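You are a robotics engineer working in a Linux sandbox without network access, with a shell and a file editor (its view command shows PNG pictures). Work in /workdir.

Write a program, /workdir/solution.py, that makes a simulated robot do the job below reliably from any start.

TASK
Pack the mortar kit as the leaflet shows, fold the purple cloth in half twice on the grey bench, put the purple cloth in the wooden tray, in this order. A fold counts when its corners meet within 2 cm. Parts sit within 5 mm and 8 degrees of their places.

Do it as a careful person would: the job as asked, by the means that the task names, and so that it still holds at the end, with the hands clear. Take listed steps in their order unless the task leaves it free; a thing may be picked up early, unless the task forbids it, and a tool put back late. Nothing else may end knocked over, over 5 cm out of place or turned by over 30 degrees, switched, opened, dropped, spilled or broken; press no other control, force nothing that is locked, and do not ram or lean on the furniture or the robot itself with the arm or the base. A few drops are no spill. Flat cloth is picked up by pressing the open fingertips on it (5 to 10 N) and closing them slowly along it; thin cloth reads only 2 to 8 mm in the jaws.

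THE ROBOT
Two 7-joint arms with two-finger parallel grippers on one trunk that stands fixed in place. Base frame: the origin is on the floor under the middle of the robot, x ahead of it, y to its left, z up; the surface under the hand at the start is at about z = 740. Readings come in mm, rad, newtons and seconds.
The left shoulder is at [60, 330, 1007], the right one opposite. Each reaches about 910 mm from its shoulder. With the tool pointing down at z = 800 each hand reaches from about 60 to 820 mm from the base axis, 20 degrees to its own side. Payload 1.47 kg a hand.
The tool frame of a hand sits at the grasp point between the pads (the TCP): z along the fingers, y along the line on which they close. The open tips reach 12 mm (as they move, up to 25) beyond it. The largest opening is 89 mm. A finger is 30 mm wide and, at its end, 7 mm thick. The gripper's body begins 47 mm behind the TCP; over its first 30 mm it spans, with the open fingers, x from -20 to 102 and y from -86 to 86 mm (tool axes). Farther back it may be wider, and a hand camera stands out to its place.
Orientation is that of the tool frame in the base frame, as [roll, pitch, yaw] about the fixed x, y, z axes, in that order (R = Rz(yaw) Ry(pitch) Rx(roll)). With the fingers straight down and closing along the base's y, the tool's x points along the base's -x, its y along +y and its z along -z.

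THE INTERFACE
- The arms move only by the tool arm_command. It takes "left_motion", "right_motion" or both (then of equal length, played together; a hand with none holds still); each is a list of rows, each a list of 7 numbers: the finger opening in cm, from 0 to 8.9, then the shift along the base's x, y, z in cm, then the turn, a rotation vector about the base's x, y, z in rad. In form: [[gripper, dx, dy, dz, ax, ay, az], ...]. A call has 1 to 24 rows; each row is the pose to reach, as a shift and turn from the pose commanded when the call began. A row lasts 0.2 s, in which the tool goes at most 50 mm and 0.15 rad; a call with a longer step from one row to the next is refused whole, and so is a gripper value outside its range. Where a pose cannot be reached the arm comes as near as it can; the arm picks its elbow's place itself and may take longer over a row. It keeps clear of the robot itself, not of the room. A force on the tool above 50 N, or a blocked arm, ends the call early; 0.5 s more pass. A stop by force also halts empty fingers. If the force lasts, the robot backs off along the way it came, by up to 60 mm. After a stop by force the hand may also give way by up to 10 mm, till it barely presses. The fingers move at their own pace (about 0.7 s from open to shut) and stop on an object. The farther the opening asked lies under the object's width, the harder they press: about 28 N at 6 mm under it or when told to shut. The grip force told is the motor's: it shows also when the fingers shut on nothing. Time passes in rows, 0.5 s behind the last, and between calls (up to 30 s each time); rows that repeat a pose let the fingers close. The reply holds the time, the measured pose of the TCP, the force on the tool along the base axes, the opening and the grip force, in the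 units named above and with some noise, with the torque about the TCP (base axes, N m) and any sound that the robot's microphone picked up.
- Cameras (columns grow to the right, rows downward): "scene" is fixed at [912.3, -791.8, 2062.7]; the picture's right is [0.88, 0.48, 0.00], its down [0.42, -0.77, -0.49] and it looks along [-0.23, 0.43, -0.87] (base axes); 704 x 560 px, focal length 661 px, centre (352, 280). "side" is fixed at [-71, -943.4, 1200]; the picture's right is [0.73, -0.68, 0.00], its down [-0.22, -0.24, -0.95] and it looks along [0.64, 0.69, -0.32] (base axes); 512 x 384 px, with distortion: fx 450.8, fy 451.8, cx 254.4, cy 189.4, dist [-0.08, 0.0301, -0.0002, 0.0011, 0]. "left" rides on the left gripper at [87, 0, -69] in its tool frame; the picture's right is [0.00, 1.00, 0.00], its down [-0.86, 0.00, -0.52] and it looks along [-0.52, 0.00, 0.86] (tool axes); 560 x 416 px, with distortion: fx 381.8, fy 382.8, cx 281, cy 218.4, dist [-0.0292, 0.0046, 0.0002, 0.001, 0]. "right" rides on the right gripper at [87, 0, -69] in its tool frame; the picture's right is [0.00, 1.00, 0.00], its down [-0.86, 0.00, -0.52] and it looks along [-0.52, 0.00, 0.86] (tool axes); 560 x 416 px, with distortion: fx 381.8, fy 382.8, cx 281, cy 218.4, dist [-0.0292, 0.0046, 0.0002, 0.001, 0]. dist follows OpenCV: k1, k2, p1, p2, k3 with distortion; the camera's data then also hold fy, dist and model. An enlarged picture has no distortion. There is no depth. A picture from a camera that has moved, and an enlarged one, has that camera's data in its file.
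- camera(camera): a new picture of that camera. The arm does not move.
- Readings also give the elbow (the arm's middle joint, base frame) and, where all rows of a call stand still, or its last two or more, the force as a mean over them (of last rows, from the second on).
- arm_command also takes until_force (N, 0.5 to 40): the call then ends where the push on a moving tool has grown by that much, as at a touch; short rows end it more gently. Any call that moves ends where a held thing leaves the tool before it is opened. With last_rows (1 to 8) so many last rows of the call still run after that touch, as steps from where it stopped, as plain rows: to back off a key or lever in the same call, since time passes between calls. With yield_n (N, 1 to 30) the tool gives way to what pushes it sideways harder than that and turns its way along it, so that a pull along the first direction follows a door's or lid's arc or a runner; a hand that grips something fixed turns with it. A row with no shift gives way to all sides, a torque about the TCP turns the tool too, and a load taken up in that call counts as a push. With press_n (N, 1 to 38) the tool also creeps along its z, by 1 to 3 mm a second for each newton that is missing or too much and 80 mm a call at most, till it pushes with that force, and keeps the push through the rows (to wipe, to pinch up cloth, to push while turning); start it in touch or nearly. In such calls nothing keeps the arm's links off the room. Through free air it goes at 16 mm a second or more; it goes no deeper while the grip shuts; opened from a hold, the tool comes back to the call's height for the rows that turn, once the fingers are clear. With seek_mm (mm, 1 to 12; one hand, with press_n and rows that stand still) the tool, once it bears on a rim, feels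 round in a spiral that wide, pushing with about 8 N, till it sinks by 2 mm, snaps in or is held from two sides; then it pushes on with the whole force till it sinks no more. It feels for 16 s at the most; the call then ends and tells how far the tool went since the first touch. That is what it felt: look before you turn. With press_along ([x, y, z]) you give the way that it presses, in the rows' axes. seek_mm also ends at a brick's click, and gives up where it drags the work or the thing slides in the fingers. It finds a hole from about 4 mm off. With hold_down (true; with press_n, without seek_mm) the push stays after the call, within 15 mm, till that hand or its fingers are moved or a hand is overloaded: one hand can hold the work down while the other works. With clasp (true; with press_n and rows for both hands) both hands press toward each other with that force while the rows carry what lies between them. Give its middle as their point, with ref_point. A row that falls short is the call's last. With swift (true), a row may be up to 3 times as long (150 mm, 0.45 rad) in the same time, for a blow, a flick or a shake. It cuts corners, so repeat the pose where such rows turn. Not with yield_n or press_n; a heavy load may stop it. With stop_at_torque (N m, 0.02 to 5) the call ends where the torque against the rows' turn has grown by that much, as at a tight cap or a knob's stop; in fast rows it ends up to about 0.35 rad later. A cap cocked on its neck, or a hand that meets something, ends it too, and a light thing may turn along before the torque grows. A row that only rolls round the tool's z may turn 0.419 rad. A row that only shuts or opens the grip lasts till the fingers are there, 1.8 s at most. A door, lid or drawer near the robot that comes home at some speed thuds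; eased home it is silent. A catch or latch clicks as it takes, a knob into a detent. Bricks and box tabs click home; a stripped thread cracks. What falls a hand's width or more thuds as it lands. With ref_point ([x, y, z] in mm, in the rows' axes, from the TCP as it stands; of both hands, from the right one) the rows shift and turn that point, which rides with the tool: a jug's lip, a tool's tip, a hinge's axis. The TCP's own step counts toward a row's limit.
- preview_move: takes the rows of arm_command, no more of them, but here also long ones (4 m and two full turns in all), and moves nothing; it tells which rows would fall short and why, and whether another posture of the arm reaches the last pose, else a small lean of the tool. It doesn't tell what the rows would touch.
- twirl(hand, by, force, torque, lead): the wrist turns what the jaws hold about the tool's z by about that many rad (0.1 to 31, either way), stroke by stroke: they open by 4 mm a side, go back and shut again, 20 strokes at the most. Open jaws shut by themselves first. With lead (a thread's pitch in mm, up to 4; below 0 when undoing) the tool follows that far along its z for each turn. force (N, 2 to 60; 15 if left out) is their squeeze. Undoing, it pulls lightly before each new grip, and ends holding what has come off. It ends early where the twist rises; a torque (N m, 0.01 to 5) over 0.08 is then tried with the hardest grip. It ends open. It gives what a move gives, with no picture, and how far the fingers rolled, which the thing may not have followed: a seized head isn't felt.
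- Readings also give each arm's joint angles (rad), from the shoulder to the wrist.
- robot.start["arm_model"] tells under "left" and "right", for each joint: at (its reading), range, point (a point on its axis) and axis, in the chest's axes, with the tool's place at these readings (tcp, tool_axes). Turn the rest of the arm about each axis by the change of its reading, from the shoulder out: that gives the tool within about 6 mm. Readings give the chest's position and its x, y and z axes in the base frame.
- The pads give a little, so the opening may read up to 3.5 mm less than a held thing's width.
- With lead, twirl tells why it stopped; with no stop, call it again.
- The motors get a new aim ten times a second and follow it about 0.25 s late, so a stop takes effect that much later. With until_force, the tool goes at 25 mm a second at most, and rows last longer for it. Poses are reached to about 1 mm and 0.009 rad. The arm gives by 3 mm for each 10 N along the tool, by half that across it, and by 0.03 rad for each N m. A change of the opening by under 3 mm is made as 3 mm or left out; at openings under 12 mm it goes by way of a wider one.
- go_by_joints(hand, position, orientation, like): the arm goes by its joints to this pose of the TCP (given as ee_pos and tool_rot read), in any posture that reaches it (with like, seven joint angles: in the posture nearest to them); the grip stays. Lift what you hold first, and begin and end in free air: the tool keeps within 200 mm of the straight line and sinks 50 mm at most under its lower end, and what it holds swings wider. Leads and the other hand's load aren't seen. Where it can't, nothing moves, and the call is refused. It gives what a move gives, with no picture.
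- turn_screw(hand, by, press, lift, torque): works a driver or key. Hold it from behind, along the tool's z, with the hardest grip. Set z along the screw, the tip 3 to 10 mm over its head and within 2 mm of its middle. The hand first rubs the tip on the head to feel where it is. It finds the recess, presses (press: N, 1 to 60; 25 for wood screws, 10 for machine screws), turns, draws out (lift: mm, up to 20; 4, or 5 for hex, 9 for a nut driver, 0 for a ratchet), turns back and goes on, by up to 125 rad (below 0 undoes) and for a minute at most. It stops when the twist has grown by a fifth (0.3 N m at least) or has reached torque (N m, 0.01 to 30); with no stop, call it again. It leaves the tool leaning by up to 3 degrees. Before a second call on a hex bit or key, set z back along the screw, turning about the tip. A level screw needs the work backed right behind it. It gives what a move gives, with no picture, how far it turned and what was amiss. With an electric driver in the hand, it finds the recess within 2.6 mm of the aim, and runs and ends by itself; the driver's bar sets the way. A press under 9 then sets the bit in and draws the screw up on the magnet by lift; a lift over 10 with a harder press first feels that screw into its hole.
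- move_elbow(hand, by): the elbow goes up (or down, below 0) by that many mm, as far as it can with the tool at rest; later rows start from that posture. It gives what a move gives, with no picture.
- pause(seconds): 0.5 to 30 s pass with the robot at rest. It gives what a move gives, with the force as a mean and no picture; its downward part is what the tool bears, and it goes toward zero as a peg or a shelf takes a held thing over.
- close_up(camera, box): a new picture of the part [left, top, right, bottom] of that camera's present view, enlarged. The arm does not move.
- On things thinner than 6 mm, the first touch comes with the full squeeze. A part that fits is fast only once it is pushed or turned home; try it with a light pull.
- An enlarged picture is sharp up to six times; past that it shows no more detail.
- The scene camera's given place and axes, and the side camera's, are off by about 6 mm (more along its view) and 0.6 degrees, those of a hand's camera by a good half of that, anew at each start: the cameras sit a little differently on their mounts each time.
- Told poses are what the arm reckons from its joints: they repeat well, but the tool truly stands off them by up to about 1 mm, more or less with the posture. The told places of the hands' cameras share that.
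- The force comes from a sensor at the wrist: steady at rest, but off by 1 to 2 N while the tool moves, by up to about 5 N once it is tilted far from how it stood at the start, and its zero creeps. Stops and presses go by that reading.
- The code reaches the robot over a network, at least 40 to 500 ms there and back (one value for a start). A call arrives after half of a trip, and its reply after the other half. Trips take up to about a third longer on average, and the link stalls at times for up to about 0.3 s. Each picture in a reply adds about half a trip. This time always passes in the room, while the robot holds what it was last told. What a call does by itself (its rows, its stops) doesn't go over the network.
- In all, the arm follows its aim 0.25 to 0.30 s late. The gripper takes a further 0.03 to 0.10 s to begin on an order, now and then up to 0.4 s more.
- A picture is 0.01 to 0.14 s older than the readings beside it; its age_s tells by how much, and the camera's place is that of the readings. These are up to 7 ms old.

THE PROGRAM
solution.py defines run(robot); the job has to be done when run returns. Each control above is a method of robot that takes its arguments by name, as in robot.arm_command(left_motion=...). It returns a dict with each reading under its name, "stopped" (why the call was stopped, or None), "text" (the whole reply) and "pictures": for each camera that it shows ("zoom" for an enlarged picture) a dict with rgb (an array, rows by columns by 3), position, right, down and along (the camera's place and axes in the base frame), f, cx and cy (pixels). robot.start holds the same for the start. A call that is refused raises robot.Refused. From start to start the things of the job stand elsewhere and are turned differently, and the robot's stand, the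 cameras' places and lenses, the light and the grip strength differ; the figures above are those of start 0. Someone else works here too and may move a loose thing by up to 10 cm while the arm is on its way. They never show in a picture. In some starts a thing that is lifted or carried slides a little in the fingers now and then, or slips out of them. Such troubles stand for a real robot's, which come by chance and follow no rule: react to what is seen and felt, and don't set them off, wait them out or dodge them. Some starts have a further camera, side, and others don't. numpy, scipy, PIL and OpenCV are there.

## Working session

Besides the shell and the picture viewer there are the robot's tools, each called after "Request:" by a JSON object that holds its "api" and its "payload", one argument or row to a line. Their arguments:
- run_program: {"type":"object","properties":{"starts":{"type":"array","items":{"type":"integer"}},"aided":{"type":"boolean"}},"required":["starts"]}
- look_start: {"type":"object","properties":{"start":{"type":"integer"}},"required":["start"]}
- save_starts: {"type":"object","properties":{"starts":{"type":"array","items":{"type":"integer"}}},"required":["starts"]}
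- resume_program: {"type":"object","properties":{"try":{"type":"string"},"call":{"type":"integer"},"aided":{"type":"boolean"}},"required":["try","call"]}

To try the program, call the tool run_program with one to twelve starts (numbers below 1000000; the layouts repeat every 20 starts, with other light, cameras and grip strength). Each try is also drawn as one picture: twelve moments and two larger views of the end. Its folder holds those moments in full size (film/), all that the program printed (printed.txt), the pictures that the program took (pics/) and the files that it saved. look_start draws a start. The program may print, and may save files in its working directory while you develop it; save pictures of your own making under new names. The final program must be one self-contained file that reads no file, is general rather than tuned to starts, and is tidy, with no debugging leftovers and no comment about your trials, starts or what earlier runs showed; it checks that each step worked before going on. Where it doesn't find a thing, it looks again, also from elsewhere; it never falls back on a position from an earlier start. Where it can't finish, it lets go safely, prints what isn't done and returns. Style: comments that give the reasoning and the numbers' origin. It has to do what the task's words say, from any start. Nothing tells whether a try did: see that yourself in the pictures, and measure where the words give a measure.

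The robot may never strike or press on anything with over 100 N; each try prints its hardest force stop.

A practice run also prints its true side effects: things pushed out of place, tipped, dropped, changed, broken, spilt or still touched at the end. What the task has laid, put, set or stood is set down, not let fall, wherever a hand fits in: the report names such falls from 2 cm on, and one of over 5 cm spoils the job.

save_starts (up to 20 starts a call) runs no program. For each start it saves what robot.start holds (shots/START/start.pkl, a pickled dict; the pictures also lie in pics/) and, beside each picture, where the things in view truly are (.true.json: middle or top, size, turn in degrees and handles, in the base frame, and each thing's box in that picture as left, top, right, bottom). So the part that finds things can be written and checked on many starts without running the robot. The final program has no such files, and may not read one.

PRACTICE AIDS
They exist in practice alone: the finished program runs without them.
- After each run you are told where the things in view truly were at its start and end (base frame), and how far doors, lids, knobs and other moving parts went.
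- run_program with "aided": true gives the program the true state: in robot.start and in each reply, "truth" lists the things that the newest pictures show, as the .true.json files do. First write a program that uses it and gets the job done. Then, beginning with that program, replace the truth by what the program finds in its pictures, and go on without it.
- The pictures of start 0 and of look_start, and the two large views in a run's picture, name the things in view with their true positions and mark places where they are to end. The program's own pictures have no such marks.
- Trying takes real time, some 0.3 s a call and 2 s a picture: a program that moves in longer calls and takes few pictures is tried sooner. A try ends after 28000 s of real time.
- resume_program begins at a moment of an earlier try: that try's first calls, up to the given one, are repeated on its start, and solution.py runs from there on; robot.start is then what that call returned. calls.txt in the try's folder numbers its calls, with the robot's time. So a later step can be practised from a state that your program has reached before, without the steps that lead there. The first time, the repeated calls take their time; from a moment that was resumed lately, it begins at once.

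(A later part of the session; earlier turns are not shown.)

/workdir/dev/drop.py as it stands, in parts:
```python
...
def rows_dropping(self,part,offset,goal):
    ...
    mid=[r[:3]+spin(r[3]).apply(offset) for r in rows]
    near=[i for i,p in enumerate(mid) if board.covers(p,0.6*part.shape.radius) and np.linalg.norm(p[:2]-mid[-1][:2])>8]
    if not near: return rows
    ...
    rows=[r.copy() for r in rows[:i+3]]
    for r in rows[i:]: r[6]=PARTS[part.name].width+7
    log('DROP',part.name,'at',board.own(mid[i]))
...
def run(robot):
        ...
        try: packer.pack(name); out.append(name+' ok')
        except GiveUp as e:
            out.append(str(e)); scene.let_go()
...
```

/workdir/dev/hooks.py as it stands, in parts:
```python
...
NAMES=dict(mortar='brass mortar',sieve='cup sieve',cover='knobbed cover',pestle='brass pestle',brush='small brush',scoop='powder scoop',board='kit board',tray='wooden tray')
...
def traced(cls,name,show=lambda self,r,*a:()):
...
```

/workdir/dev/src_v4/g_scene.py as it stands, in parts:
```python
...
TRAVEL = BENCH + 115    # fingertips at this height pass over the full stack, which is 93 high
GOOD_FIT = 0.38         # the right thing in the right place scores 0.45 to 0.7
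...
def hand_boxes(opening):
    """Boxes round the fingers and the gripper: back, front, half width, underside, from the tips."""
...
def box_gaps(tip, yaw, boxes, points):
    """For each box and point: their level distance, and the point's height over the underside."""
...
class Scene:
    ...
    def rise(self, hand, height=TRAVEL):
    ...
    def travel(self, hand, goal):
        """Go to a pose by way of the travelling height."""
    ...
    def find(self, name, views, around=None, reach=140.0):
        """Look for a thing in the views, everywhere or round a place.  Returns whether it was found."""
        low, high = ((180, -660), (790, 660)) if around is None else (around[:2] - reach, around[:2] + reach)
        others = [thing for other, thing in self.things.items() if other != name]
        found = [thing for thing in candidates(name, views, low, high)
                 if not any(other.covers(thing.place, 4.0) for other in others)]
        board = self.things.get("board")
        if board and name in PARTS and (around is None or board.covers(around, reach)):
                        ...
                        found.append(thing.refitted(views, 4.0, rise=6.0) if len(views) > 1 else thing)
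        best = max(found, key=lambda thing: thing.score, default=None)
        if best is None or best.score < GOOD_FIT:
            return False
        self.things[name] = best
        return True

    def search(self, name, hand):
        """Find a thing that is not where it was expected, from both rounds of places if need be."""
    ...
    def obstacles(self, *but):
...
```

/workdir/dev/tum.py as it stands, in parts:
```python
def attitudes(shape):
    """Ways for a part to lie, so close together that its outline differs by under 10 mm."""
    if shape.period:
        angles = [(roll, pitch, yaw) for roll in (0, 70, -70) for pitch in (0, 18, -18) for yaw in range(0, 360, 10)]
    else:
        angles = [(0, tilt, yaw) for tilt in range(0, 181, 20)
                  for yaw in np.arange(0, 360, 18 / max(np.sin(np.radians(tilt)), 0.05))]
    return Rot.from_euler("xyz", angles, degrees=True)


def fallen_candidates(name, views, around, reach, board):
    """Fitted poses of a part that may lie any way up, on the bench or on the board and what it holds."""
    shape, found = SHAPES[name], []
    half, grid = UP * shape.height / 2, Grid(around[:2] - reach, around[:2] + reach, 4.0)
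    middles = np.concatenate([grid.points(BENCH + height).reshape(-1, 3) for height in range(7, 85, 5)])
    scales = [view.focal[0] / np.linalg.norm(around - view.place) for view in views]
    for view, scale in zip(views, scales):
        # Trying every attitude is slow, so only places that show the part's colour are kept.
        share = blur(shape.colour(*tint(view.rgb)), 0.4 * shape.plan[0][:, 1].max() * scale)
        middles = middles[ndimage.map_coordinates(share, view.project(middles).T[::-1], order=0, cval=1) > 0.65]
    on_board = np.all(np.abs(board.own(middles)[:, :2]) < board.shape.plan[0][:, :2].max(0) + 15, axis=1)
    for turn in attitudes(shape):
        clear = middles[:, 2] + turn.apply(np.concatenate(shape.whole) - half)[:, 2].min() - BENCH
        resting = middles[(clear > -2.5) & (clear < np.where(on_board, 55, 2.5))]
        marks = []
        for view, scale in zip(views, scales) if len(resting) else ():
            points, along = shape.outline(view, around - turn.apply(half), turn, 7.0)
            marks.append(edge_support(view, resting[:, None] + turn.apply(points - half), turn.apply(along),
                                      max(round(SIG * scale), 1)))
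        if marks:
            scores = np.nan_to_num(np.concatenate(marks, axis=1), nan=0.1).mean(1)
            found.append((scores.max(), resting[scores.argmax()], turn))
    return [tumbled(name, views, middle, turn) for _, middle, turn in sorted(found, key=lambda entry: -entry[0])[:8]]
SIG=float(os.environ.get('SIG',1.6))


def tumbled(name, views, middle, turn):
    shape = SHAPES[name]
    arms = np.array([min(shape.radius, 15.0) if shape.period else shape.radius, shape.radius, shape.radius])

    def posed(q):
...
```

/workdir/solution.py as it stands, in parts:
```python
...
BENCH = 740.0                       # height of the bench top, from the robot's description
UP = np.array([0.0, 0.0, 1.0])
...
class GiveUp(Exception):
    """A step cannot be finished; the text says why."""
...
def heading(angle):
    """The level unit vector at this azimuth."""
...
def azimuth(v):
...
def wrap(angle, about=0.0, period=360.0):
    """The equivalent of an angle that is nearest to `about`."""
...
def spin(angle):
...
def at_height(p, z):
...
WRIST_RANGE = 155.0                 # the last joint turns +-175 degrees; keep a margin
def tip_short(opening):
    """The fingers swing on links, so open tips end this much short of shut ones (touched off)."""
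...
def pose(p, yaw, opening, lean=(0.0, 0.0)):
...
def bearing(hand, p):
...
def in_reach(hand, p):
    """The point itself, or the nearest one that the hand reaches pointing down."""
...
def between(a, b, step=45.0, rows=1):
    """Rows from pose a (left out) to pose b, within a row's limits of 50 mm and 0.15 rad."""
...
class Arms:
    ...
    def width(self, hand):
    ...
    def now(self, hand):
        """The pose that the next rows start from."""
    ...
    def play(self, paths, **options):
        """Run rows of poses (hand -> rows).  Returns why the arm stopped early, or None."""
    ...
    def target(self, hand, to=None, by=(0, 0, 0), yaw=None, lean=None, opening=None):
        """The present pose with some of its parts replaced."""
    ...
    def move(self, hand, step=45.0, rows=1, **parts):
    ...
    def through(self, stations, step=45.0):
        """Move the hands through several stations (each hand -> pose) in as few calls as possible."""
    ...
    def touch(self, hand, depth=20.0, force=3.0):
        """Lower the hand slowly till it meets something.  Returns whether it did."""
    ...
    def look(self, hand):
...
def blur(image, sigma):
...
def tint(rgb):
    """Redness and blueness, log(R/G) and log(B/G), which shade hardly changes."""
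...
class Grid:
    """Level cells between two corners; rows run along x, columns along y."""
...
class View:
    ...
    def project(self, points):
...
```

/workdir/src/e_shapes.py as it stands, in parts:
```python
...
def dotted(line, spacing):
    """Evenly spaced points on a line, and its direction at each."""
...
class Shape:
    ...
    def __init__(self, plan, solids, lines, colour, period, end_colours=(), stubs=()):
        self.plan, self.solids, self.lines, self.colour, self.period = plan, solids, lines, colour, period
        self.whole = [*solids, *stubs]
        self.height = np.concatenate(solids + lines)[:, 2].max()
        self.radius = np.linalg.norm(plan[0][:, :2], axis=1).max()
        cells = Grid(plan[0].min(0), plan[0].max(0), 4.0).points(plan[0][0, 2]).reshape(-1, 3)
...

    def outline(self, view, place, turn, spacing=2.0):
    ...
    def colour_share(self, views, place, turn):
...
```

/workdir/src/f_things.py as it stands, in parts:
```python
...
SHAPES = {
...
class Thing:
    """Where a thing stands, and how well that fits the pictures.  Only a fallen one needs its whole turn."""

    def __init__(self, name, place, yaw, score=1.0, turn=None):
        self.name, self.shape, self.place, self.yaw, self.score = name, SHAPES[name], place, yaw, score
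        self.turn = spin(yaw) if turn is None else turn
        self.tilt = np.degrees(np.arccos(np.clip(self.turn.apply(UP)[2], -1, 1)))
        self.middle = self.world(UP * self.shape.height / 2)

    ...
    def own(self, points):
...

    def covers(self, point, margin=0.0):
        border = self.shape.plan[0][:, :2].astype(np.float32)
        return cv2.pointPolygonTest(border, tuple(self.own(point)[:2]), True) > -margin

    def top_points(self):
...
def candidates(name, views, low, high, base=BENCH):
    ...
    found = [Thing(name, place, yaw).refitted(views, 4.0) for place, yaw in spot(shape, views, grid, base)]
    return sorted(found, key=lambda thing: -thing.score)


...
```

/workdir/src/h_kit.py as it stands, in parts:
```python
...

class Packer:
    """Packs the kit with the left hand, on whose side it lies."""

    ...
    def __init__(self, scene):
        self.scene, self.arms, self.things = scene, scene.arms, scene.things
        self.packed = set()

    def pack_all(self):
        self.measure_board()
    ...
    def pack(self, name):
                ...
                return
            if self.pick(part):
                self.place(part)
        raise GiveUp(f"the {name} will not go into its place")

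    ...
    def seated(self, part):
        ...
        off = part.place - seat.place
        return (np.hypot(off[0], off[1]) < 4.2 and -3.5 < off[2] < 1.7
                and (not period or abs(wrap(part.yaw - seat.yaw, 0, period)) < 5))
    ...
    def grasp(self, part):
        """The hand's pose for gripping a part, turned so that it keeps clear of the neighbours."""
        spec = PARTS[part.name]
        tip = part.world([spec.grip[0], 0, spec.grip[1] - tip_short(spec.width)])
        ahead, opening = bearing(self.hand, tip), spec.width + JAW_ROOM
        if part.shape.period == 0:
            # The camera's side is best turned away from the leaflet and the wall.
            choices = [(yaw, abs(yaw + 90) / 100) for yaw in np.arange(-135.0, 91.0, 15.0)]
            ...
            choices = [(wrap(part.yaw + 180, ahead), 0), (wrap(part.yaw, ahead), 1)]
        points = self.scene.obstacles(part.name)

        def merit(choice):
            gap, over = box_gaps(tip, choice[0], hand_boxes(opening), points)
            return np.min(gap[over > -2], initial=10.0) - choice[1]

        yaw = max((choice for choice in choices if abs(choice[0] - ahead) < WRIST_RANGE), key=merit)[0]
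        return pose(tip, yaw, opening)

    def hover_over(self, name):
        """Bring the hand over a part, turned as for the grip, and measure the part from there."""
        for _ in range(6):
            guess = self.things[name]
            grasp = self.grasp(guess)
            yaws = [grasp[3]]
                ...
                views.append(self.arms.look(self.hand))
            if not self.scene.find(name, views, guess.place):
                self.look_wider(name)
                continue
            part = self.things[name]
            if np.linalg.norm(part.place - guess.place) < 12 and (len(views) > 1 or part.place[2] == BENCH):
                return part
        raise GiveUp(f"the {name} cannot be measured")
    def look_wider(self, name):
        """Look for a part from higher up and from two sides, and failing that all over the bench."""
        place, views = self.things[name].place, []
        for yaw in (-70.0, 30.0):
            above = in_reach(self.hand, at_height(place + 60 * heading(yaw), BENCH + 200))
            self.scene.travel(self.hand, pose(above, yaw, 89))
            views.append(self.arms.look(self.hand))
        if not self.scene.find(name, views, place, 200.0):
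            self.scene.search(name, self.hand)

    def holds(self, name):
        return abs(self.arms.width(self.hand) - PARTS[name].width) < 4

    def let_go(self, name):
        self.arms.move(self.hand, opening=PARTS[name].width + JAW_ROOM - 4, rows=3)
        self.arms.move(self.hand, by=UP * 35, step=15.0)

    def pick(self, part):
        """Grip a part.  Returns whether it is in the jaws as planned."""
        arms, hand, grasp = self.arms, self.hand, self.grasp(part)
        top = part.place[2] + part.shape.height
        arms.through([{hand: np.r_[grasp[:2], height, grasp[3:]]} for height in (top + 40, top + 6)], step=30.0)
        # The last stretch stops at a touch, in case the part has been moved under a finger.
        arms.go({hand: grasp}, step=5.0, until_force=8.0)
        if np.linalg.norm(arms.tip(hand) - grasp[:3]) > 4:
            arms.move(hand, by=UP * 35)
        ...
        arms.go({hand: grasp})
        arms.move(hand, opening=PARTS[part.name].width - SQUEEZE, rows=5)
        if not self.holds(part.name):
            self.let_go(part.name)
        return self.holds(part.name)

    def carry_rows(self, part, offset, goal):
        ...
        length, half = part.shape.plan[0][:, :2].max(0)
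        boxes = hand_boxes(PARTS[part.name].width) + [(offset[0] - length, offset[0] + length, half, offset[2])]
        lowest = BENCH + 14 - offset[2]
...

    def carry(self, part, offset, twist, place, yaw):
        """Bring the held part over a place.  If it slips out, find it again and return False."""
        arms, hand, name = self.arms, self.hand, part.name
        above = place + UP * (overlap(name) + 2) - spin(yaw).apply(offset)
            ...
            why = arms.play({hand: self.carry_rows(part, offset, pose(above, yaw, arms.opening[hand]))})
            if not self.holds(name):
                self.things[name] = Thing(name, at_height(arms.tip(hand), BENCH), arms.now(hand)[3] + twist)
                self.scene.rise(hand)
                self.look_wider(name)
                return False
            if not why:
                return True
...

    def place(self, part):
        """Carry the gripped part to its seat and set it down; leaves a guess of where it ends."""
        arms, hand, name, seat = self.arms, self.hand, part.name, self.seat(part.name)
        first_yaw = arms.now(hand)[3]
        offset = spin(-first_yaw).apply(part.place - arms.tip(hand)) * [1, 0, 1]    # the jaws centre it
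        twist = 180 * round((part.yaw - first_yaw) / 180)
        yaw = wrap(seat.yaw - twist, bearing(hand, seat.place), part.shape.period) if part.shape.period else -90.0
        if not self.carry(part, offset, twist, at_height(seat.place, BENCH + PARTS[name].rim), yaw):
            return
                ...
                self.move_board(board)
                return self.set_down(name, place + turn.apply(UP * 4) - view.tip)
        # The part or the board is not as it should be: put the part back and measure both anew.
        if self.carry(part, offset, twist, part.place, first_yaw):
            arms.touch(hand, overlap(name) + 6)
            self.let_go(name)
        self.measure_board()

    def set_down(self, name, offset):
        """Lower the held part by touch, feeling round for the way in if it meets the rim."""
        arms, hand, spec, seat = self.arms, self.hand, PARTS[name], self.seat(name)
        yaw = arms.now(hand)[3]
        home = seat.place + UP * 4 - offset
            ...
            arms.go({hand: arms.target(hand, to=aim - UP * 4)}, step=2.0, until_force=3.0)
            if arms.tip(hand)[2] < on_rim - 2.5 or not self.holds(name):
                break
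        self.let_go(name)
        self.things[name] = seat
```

```bash
cd /workdir && python3 - <<'E'
def sub(p,*pairs):
    s=open(p).read()
    for a,b in pairs:
        assert s.count(a)==1,(p,a,s.count(a))
        s=s.replace(a,b)
    open(p,'w').write(s)
sub('src/f_things.py',
('''    """Where a thing stands, and how well that fits the pictures.  Only a fallen one needs its whole turn."""
''','''    """Where a thing stands, and how well that fits the pictures.  A turn is given only if it lies tipped."""
'''),
('''        self.turn = spin(yaw) if turn is None else turn
        self.tilt = np.degrees(np.arccos(np.clip(self.turn.apply(UP)[2], -1, 1)))
''','''        self.tipped = turn is not None
        self.turn = turn if self.tipped else spin(yaw)
'''),
('''    def covers(self, point, margin=0.0):
        border = self.shape.plan[0][:, :2].astype(np.float32)
        return cv2.pointPolygonTest(border, tuple(self.own(point)[:2]), True) > -margin
''','''    def gap(self, point):
        """How far a point is outside its footprint; below 0 inside."""
        return -cv2.pointPolygonTest(self.shape.plan[0][:, :2].astype(np.float32), tuple(self.own(point)[:2]), True)

    def covers(self, point, margin=0.0):
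        return self.gap(point) < margin
'''))
s=open('src/f_things.py').read().rstrip('\n')+'\n'
i=s.index("    return sorted(found, key=lambda thing: -thing.score)\n")+len("    return sorted(found, key=lambda thing: -thing.score)\n")
s=s[:i]+'''

def attitudes(shape):
    """Ways for a part to lie, so close together that its outline changes by under 10 from one to the next."""
    if shape.period:
        # A long part may lie on its side, unless it is alike all round, or with an end up on the board.
        angles = [(roll, pitch, yaw) for roll in ((0, 70, -70) if shape.period == 360 else (0,))
                  for pitch in (0, 18, -18) for yaw in range(0, shape.period, 10)]
    else:
        angles = [(0, tilt, yaw) for tilt in range(0, 181, 20)
                  for yaw in np.arange(0, 360, 18 / max(np.sin(np.radians(tilt)), 0.05))]
    return Rot.from_euler("xyz", angles, degrees=True)


def fitted_any_way_up(name, views, middle, turn):
    """The best pose of a part near this one, with all the freedom that its looks can tell."""
    shape = SHAPES[name]

    def posed(q):
        turned = turn * Rot.from_rotvec(q[3:] / [shape.plan[0][:, 1].max(), shape.radius, shape.radius])
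        return middle + q[:3] - turned.apply(UP * shape.height / 2), turned

    q, score = fit(shape, views, posed, [3, 3, 3, 3 * (shape.period != 180), 3, 3 * (shape.period != 0)])
    place, turn = posed(q)
    score *= min(1.0, shape.colour_share(views, place, turn) / 0.6)
    along, across, top = turn.as_matrix().T
    # Turned over, a part has fewer lines to match and gets its marks more easily.
    score -= 0.08 * (top[2] < -0.3)
    # Up to 10 degrees the jaws and the seat set it right; a long part's roll is known only to 15.
    level = top[2] > 0 and np.hypot(along[2], across[2] * (0.4 if shape.period else 1)) < np.sin(np.radians(10))
    return Thing(name, place, azimuth(along), score, None if level else turn)


def fallen_candidates(name, views, around, reach, board):
    """Fitted poses of a part that may lie any way up, on the bench or on the board and what that holds."""
    shape, found = SHAPES[name], []
    half, grid = UP * shape.height / 2, Grid(around[:2] - reach, around[:2] + reach, 4.0)
    middles = np.concatenate([grid.points(BENCH + height).reshape(-1, 3) for height in range(7, 85, 5)])
    scales = [view.focal[0] / np.linalg.norm(around - view.place) for view in views]
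    for view, scale in zip(views, scales):
        # Trying every attitude is slow, so places that show another colour are left out.
        share = blur(shape.colour(*tint(view.rgb)) | (view.free == 0), 0.4 * shape.plan[0][:, 1].max() * scale)
        middles = middles[ndimage.map_coordinates(share, view.project(middles).T[::-1], order=0, cval=1) > 0.65]
    on_board = np.all(np.abs(board.own(middles)[:, :2]) < board.shape.plan[0][:, :2].max(0) + 15, axis=1)
    for turn in attitudes(shape):
        clear = middles[:, 2] + turn.apply(np.concatenate(shape.whole) - half)[:, 2].min() - BENCH
        resting = middles[(clear > -2.5) & (clear < np.where(on_board, 55, 2.5))]
        if len(resting):
            marks = []
            for view, scale in zip(views, scales):
                points, along = shape.outline(view, around - turn.apply(half), turn, 7.0)
                marks.append(edge_support(view, resting[:, None] + turn.apply(points - half), turn.apply(along),
                                          max(round(1.6 * scale), 1)))
            scores = np.nan_to_num(np.concatenate(marks, axis=1), nan=0.15).mean(1)
            found.append((scores.max(), resting[scores.argmax()], turn))
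    return [fitted_any_way_up(name, views, middle, turn * Rot.from_euler("x", flip, degrees=True))
            for _, middle, turn in sorted(found, key=lambda entry: -entry[0])[:6] for flip in (0, 180)]
'''+s[i:]+'\n\n'
open('src/f_things.py','w').write(s.rstrip('\n')+'\n\n\n')
sub('src/g_scene.py',
('''        others = [thing for other, thing in self.things.items() if other != name]
        found = [thing for thing in candidates(name, views, low, high)
                 if not any(other.covers(thing.place, 4.0) for other in others)]
''','''        found = [thing for thing in candidates(name, views, low, high)
                 if not self.taken(thing, views, self.things)]
'''),
('''        best = max(found, key=lambda thing: thing.score, default=None)
        if best is None or best.score < GOOD_FIT:
            return False
        self.things[name] = best
        return True
''','''        return self.take_best(found, GOOD_FIT)

    def find_fallen(self, name, views, around, least):
        """Look round a place for a part that may lie any way up.  Returns whether it fits by the least score."""
        found = fallen_candidates(name, views, around, 150.0, self.things["board"])
        return self.take_best([part for part in found if not self.taken(part, views, PARTS)], least)

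    def take_best(self, found, least):
        best = max(found, key=lambda thing: thing.score, default=None)
        if best is None or best.score < least:
            return False
        self.things[best.name] = best
        return True

    def taken(self, thing, views, names):
        """Whether one of these others stands in a thing's place.  A part has to be seen there still."""
        return any(other.covers(thing.place, 4.0) and (name not in PARTS or other.refitted(views, 3.0).score > GOOD_FIT)
                   for name, other in self.things.items() if name != thing.name and name in names)
'''))
sub('src/h_kit.py',
('''class Packer:
''','''def grip_on(part):
    """The fingertips' place on a part, and its width there."""
    if part.tipped and not part.shape.period:
        return part.world(part.shape.solids[0].mean(0)) - UP * 8, 2 * part.shape.radius
    (along, height), width = PARTS[part.name].grip, PARTS[part.name].width
    return part.world([along, 0, height]), width


class Packer:
'''),
('''        self.packed = set()
''','''        self.packed = set()
        self.fallen = set()     # the parts that may have come to lie any way up
'''),
('''            if self.pick(part):
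                self.place(part)
''','''            if self.cramped(part):
                self.drag_clear(part)
            elif self.pick(part):
                (self.set_upright if part.tipped else self.place)(part)
'''),
('''        return (np.hypot(off[0], off[1]) < 4.2''','''        return (not part.tipped and np.hypot(off[0], off[1]) < 4.2'''),
('''        spec = PARTS[part.name]
        tip = part.world([spec.grip[0], 0, spec.grip[1] - tip_short(spec.width)])
        ahead, opening = bearing(self.hand, tip), spec.width + JAW_ROOM
        if part.shape.period == 0:
''','''        tip, width = grip_on(part)
        tip, ahead, opening = tip - UP * tip_short(width), bearing(self.hand, tip), width + JAW_ROOM
        if part.tipped and not part.shape.period:
            # The hand can lean far only with the camera up, so that goes where the part's top points.
            yaw = wrap(azimuth(part.turn.apply(UP)), ahead)
            return pose(tip, np.clip(yaw, ahead - WRIST_RANGE - 10, ahead + WRIST_RANGE + 10), opening)
        if part.shape.period == 0:
'''),
('''        points = self.scene.obstacles(part.name)

        def merit(choice):
            gap, over = box_gaps(tip, choice[0], hand_boxes(opening), points)
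            return np.min(gap[over > -2], initial=10.0) - choice[1]

        yaw = max((choice for choice in choices if abs(choice[0] - ahead) < WRIST_RANGE), key=merit)[0]
        return pose(tip, yaw, opening)
''','''        grasps = [(pose(tip, yaw, opening), cost) for yaw, cost in choices if abs(yaw - ahead) < WRIST_RANGE]
        return max(grasps, key=lambda choice: self.room(part, choice[0]) - choice[1])[0]

    def room(self, part, grasp):
        """The gap, up to 10, between the hand at this grasp and the other things."""
        gap, over = box_gaps(grasp[:3], grasp[3], hand_boxes(grasp[6]), self.scene.obstacles(part.name))
        return np.min(gap[over > -2], initial=10.0)
'''),
('''        """Bring the hand over a part, turned as for the grip, and measure the part from there."""
        for _ in range(6):
            guess = self.things[name]
''','''        """Bring the hand over a part and measure it, if it stands upright from the turn of its grip."""
        lost = name in self.fallen
        for _ in range(6):
            if lost:
                self.look_wider(name)
            guess = self.things[name]
            if guess.tipped:
                return guess
'''),
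('''            if not self.scene.find(name, views, guess.place):
                self.look_wider(name)
                continue
            part = self.things[name]
            if np.linalg.norm(part.place - guess.place) < 12 and (len(views) > 1 or part.place[2] == BENCH):
''','''            lost = not self.scene.find(name, views, guess.place)
            part = self.things[name]
            sure = np.linalg.norm(part.place - guess.place) < 12 and (len(views) > 1 or part.place[2] == BENCH)
            if sure and not lost:
'''),
('''        """Look for a part from higher up and from two sides, and failing that all over the bench."""
        place, views = self.things[name].place, []
        for yaw in (-70.0, 30.0):
''','''        """Look for a part from higher up and from three sides, and failing that all over the bench."""
        scene, place, views = self.scene, at_height(self.things[name].middle, BENCH + 20), []
        for yaw in bearing(self.hand, place) + np.array([-120.0, 0.0, 120.0]):
'''),
('''            self.scene.travel(self.hand, pose(above, yaw, 89))
            views.append(self.arms.look(self.hand))
        if not self.scene.find(name, views, place, 200.0):
            self.scene.search(name, self.hand)

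    def holds(self, name):
        return abs(self.arms.width(self.hand) - PARTS[name].width) < 4

    def let_go(self, name):
        self.arms.move(self.hand, opening=PARTS[name].width + JAW_ROOM - 4, rows=3)
''','''            scene.travel(self.hand, pose(above, yaw, 89))
            views.append(self.arms.look(self.hand))
        found = scene.find(name, views, place, 200.0)
        if not found or name in self.fallen:
            # More freedom always fits a little better, so it has to beat the upright pose clearly.
            found |= scene.find_fallen(name, views, place, self.things[name].score + 0.06 if found else GOOD_FIT)
            self.fallen.add(name)
            for other in PARTS:
                # In falling it may have pushed its neighbours.
                if other not in {name, *self.packed} and np.linalg.norm(self.things[other].place - place) < 150:
                    scene.find(other, views, self.things[other].place)
        if not found:
            scene.search(name, self.hand)

    def holds(self, part):
        return abs(self.arms.width(self.hand) - grip_on(part)[1]) < 4

    def let_go(self, part):
        self.arms.move(self.hand, opening=grip_on(part)[1] + JAW_ROOM - 4, rows=3)
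'''),
('''        top = part.place[2] + part.shape.height
        arms.through([{hand: np.r_[grasp[:2], height, grasp[3:]]} for height in (top + 40, top + 6)], step=30.0)
''','''        self.approach(part, grasp)
'''),
('''    def pick(self, part):
''','''    def approach(self, part, goal):
        """Bring the hand to just above a part, straight over a pose."""
        top, turn = max(part.world(part.shape.outer)[:, 2]), abs(goal[3] - self.arms.now(self.hand)[3])
        heights = (top + 40, top + 6) if turn < 20 and not part.tipped else (TRAVEL + 15, top + 6)
        self.arms.through([{self.hand: np.r_[goal[:2], height, goal[3:]]} for height in heights], step=30.0)

    def pick(self, part):
'''),
('''        arms.move(hand, opening=PARTS[part.name].width - SQUEEZE, rows=5)
        if not self.holds(part.name):
            self.let_go(part.name)
        return self.holds(part.name)
''','''        arms.move(hand, opening=grip_on(part)[1] - SQUEEZE, rows=5)
        if not self.holds(part):
            self.let_go(part)
        return self.holds(part)
'''),
('''hand_boxes(PARTS[part.name].width) + [''','''hand_boxes(grip_on(part)[1]) + ['''),
('''    def carry(self, part, offset, twist, place, yaw):
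        """Bring the held part over a place.  If it slips out, find it again and return False."""
''','''    def carry(self, part, offset, place, yaw):
        """Bring the held part over a place.  Returns False if it slips out on the way."""
'''),
('''            if not self.holds(name):
                self.things[name] = Thing(name, at_height(arms.tip(hand), BENCH), arms.now(hand)[3] + twist)
                self.scene.rise(hand)
                self.look_wider(name)
                return False
''','''            if not self.holds(part):
                self.left_under_hand(name)
                return False
'''),
('''    def place(self, part):
''','''    def left_under_hand(self, name):
        """Note that a part lies somehow, somewhere near the fingers."""
        self.things[name] = Thing(name, at_height(self.arms.tip(self.hand), BENCH), 0.0)
        self.fallen.add(name)

    def place(self, part):
'''),
('''        first_yaw = arms.now(hand)[3]
''','''        self.fallen.discard(name)
        first_yaw = arms.now(hand)[3]
'''),
('''self.carry(part, offset, twist, at_height(seat''','''self.carry(part, offset, at_height(seat'''),
('''self.set_down(name, place + turn''','''self.set_down(part, place + turn'''),
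('''        if self.carry(part, offset, twist, part.place, first_yaw):
            arms.touch(hand, overlap(name) + 6)
            self.let_go(name)
''','''        if self.carry(part, offset, part.place, first_yaw):
            arms.touch(hand, overlap(name) + 6)
            self.let_go(part)
'''),
('''    def set_down(self, name, offset):''','''    def set_down(self, part, offset):'''),
('''        arms, hand, spec, seat = self.arms, self.hand, PARTS[name], self.seat(name)
''','''        arms, hand, spec, seat = self.arms, self.hand, PARTS[part.name], self.seat(part.name)
'''),
('''or not self.holds(name):
                break
        self.let_go(name)
        self.things[name] = seat
''','''or not self.holds(part):
                break
        self.let_go(part)
        self.things[part.name] = seat

    # -- parts that have fallen awkwardly

    def cramped(self, part):
        """Whether a part cannot be gripped as it lies: a long one on its side, or any too near a neighbour."""
        if part.shape.period and abs(part.turn.apply([0, 1, 0])[2]) > 0.45:
            return True
        return not self.things["board"].covers(part.middle) and self.room(part, self.grasp(part)) < -2

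    def drag_clear(self, part):
        """Press on a part with the shut fingers and slide it to where it has the most room."""
        arms, hand, rim = self.arms, self.hand, part.world(dotted(part.shape.plan[0], 12.0)[0])
        others = [thing for name, thing in self.things.items() if name != part.name]

        def merit(shift):
            # Halfway counts too, so that it is not pushed through a neighbour.
            gaps = [min(25, *(other.gap(p + share * shift) for other in others for p in rim)) for share in (0.4, 1)]
            ahead = rim[:, 0] + shift[0]
            outside = max(0, self.scene.front - ahead.min(), ahead.max() - self.things["board"].place[0] - 120)
            return sum(gaps) - 2 * outside - np.linalg.norm(shift) / 10

        shift = max((way * heading(side) for side in range(0, 360, 20) for way in (35, 65)), key=merit)
        self.approach(part, pose(part.middle, self.grasp(part)[3], 0))
        if arms.touch(hand, arms.tip(hand)[2] - BENCH - 2):
            start = arms.now(hand)
            arms.play({hand: [start] * 3 + between(start, arms.target(hand, by=shift), 4.0)}, press_n=4.0)
        self.left_under_hand(part.name)

    def set_upright(self, part):
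        """Take a gripped, tipped part to the open cloth, the widest free place, and lean the hand to right it."""
        arms, hand = self.arms, self.hand
        if not self.scene.cloth:
            raise GiveUp(f"there is no known place to right the {part.name}")
        level = spin(-arms.now(hand)[3])
        top, body = level.apply(part.turn.apply(UP)), level.apply(part.world(part.shape.outer) - arms.tip(hand))
        place = in_reach(hand, at_height(self.scene.cloth.centre, BENCH + 10))
        yaw = bearing(hand, place)
        if self.carry(part, np.array([body[:, 0].mean(), 0, body[:, 2].min()]), place, yaw):
            # The gripper's body allows no more lean.  Round parts fall upright from 50 degrees or less.
            arms.move(hand, lean=heading(yaw) * np.clip(np.degrees(np.arctan2(top[0], top[2])), -25, 55))
            arms.touch(hand, arms.tip(hand)[2] - BENCH)
            self.let_go(part)
            self.left_under_hand(part.name)
            arms.move(hand, by=UP * 40, lean=(0, 0))
'''))
sub('src/e_shapes.py',('''        self.whole = [*solids, *stubs]
''','''        self.whole = [*solids, *stubs]
        self.outer = np.concatenate(self.whole + lines)     # points whose hull holds all of it
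'''),('''        self.height = np.concatenate(solids + lines)[:, 2].max()''','''        self.height = self.outer[:, 2].max()'''))
sub('src/f_things.py',("turn.apply(np.concatenate(shape.whole) - half)","turn.apply(shape.outer - half)"))
sub('dev/drop.py',("rows[i:]: r[6]=PARTS[part.name].width+7","rows[i:]: r[6]=grip_on(part)[1]+7"))
open('dev/drop.py','a').write('''
def _tilt(t): return round(float(np.degrees(np.arccos(np.clip(t.turn.apply(UP)[2],-1,1)))))
traced(Scene,'find_fallen',lambda s,r,n,v,a,l:(n,r,'least',l,'d',s.things[n].middle-TRUTH[NAMES[n]]['centre'],'tilt',_tilt(s.things[n]),TRUTH[NAMES[n]]['tilt'],s.things[n].score))
traced(Packer,'drag_clear',lambda s,r,p:(p.name,s.arms.tip('left')-p.middle))
traced(Packer,'set_upright',lambda s,r,p:(p.name,_tilt(p)))
''')
s=open('dev/drop.py').read().replace("except GiveUp as e:","except (GiveUp,robot.Refused) as e:").replace("near=[i for i,p in enumerate(mid) if board.covers(p,0.6*part.shape.radius)","near=[i for i,p in enumerate(mid) if board.covers(p,0.3*part.shape.radius)")
open('dev/drop.py','w').write(s)
E
cat src/*.py dev/hooks.py dev/drop.py > solution.py; python3 -c "exec(open('solution.py').read())"; awk 'length>120' src/*.py; tail -12 runs/084_start180/log.txt | cut -c1-250; tail -4 runs/084_start180/calls.txt
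```

```text
   touch [627.9, 142.0, 769.0] True
   touch [626.5, 142.9, 769.2] True
   touch [629.7, 142.8, 774.0] True
   touch [627.3, 146.9, 769.3] True
   touch [627.9, 139.9, 769.6] True
   touch [627.9, 142.9, 769.3] True
708 find brush err [-1.1, 0.8, -1.3] -0.17 z 763.0 tilt 0 score 0.63
708 seated True [-0.2, 0.1, -1.3]
STOP 713.8 fell short ('left', [436.0, -112.0, 855.0], [368.0, -210.0, 812.0, 56.0], [3.1, -1.2, -1.6, 1.6, -1.2, 1.6, 2.6])
714 find scoop err [-0.4, 3.3, 0.0] -0.24 z 740.0 tilt 0 score 0.55
714 seated
STOP 716.3 fell short ('left', [435.0, -113.0, 854.0], [382.0, -189.0, 763.0, 56.0], [3.1, -1.2, -1.6, 1.6, -1.2, 1.5, 2.6])
326 713.8 s arm_command
327 714.0 s camera
328 716.3 s arm_command
329 717.9 s arm_command
```

```bash
cd /workdir && ls && ls src dev && wc -l src/*.py
```

```text
dev
exp
my
pics
queue.txt
runs
shots
solution.py
src
start0
dev:
c1.py
cases.py
chooks.py
cloth_only.py
drop.py
f1.py
full_v1.py
g1.py
g2.py
h1.py
h2.py
h3.py
h4.py
h5.py
h6.py
h7.py
h8.py
hooks.py
k1.py
k2.py
lib.py
solution_v4.py
src_v1
src_v2
src_v3
src_v4
tum.py
tune.py

src:
a_head.py
b_arms.py
c_view.py
d_calib.py
e_shapes.py
f_things.py
g_scene.py
h_kit.py
i_cloth.py
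j_run.py
   48 src/a_head.py
  164 src/b_arms.py
  125 src/c_view.py
   78 src/d_calib.py
  189 src/e_shapes.py
  254 src/f_things.py
  137 src/g_scene.py
  363 src/h_kit.py
  360 src/i_cloth.py
   20 src/j_run.py
 1738 total
```

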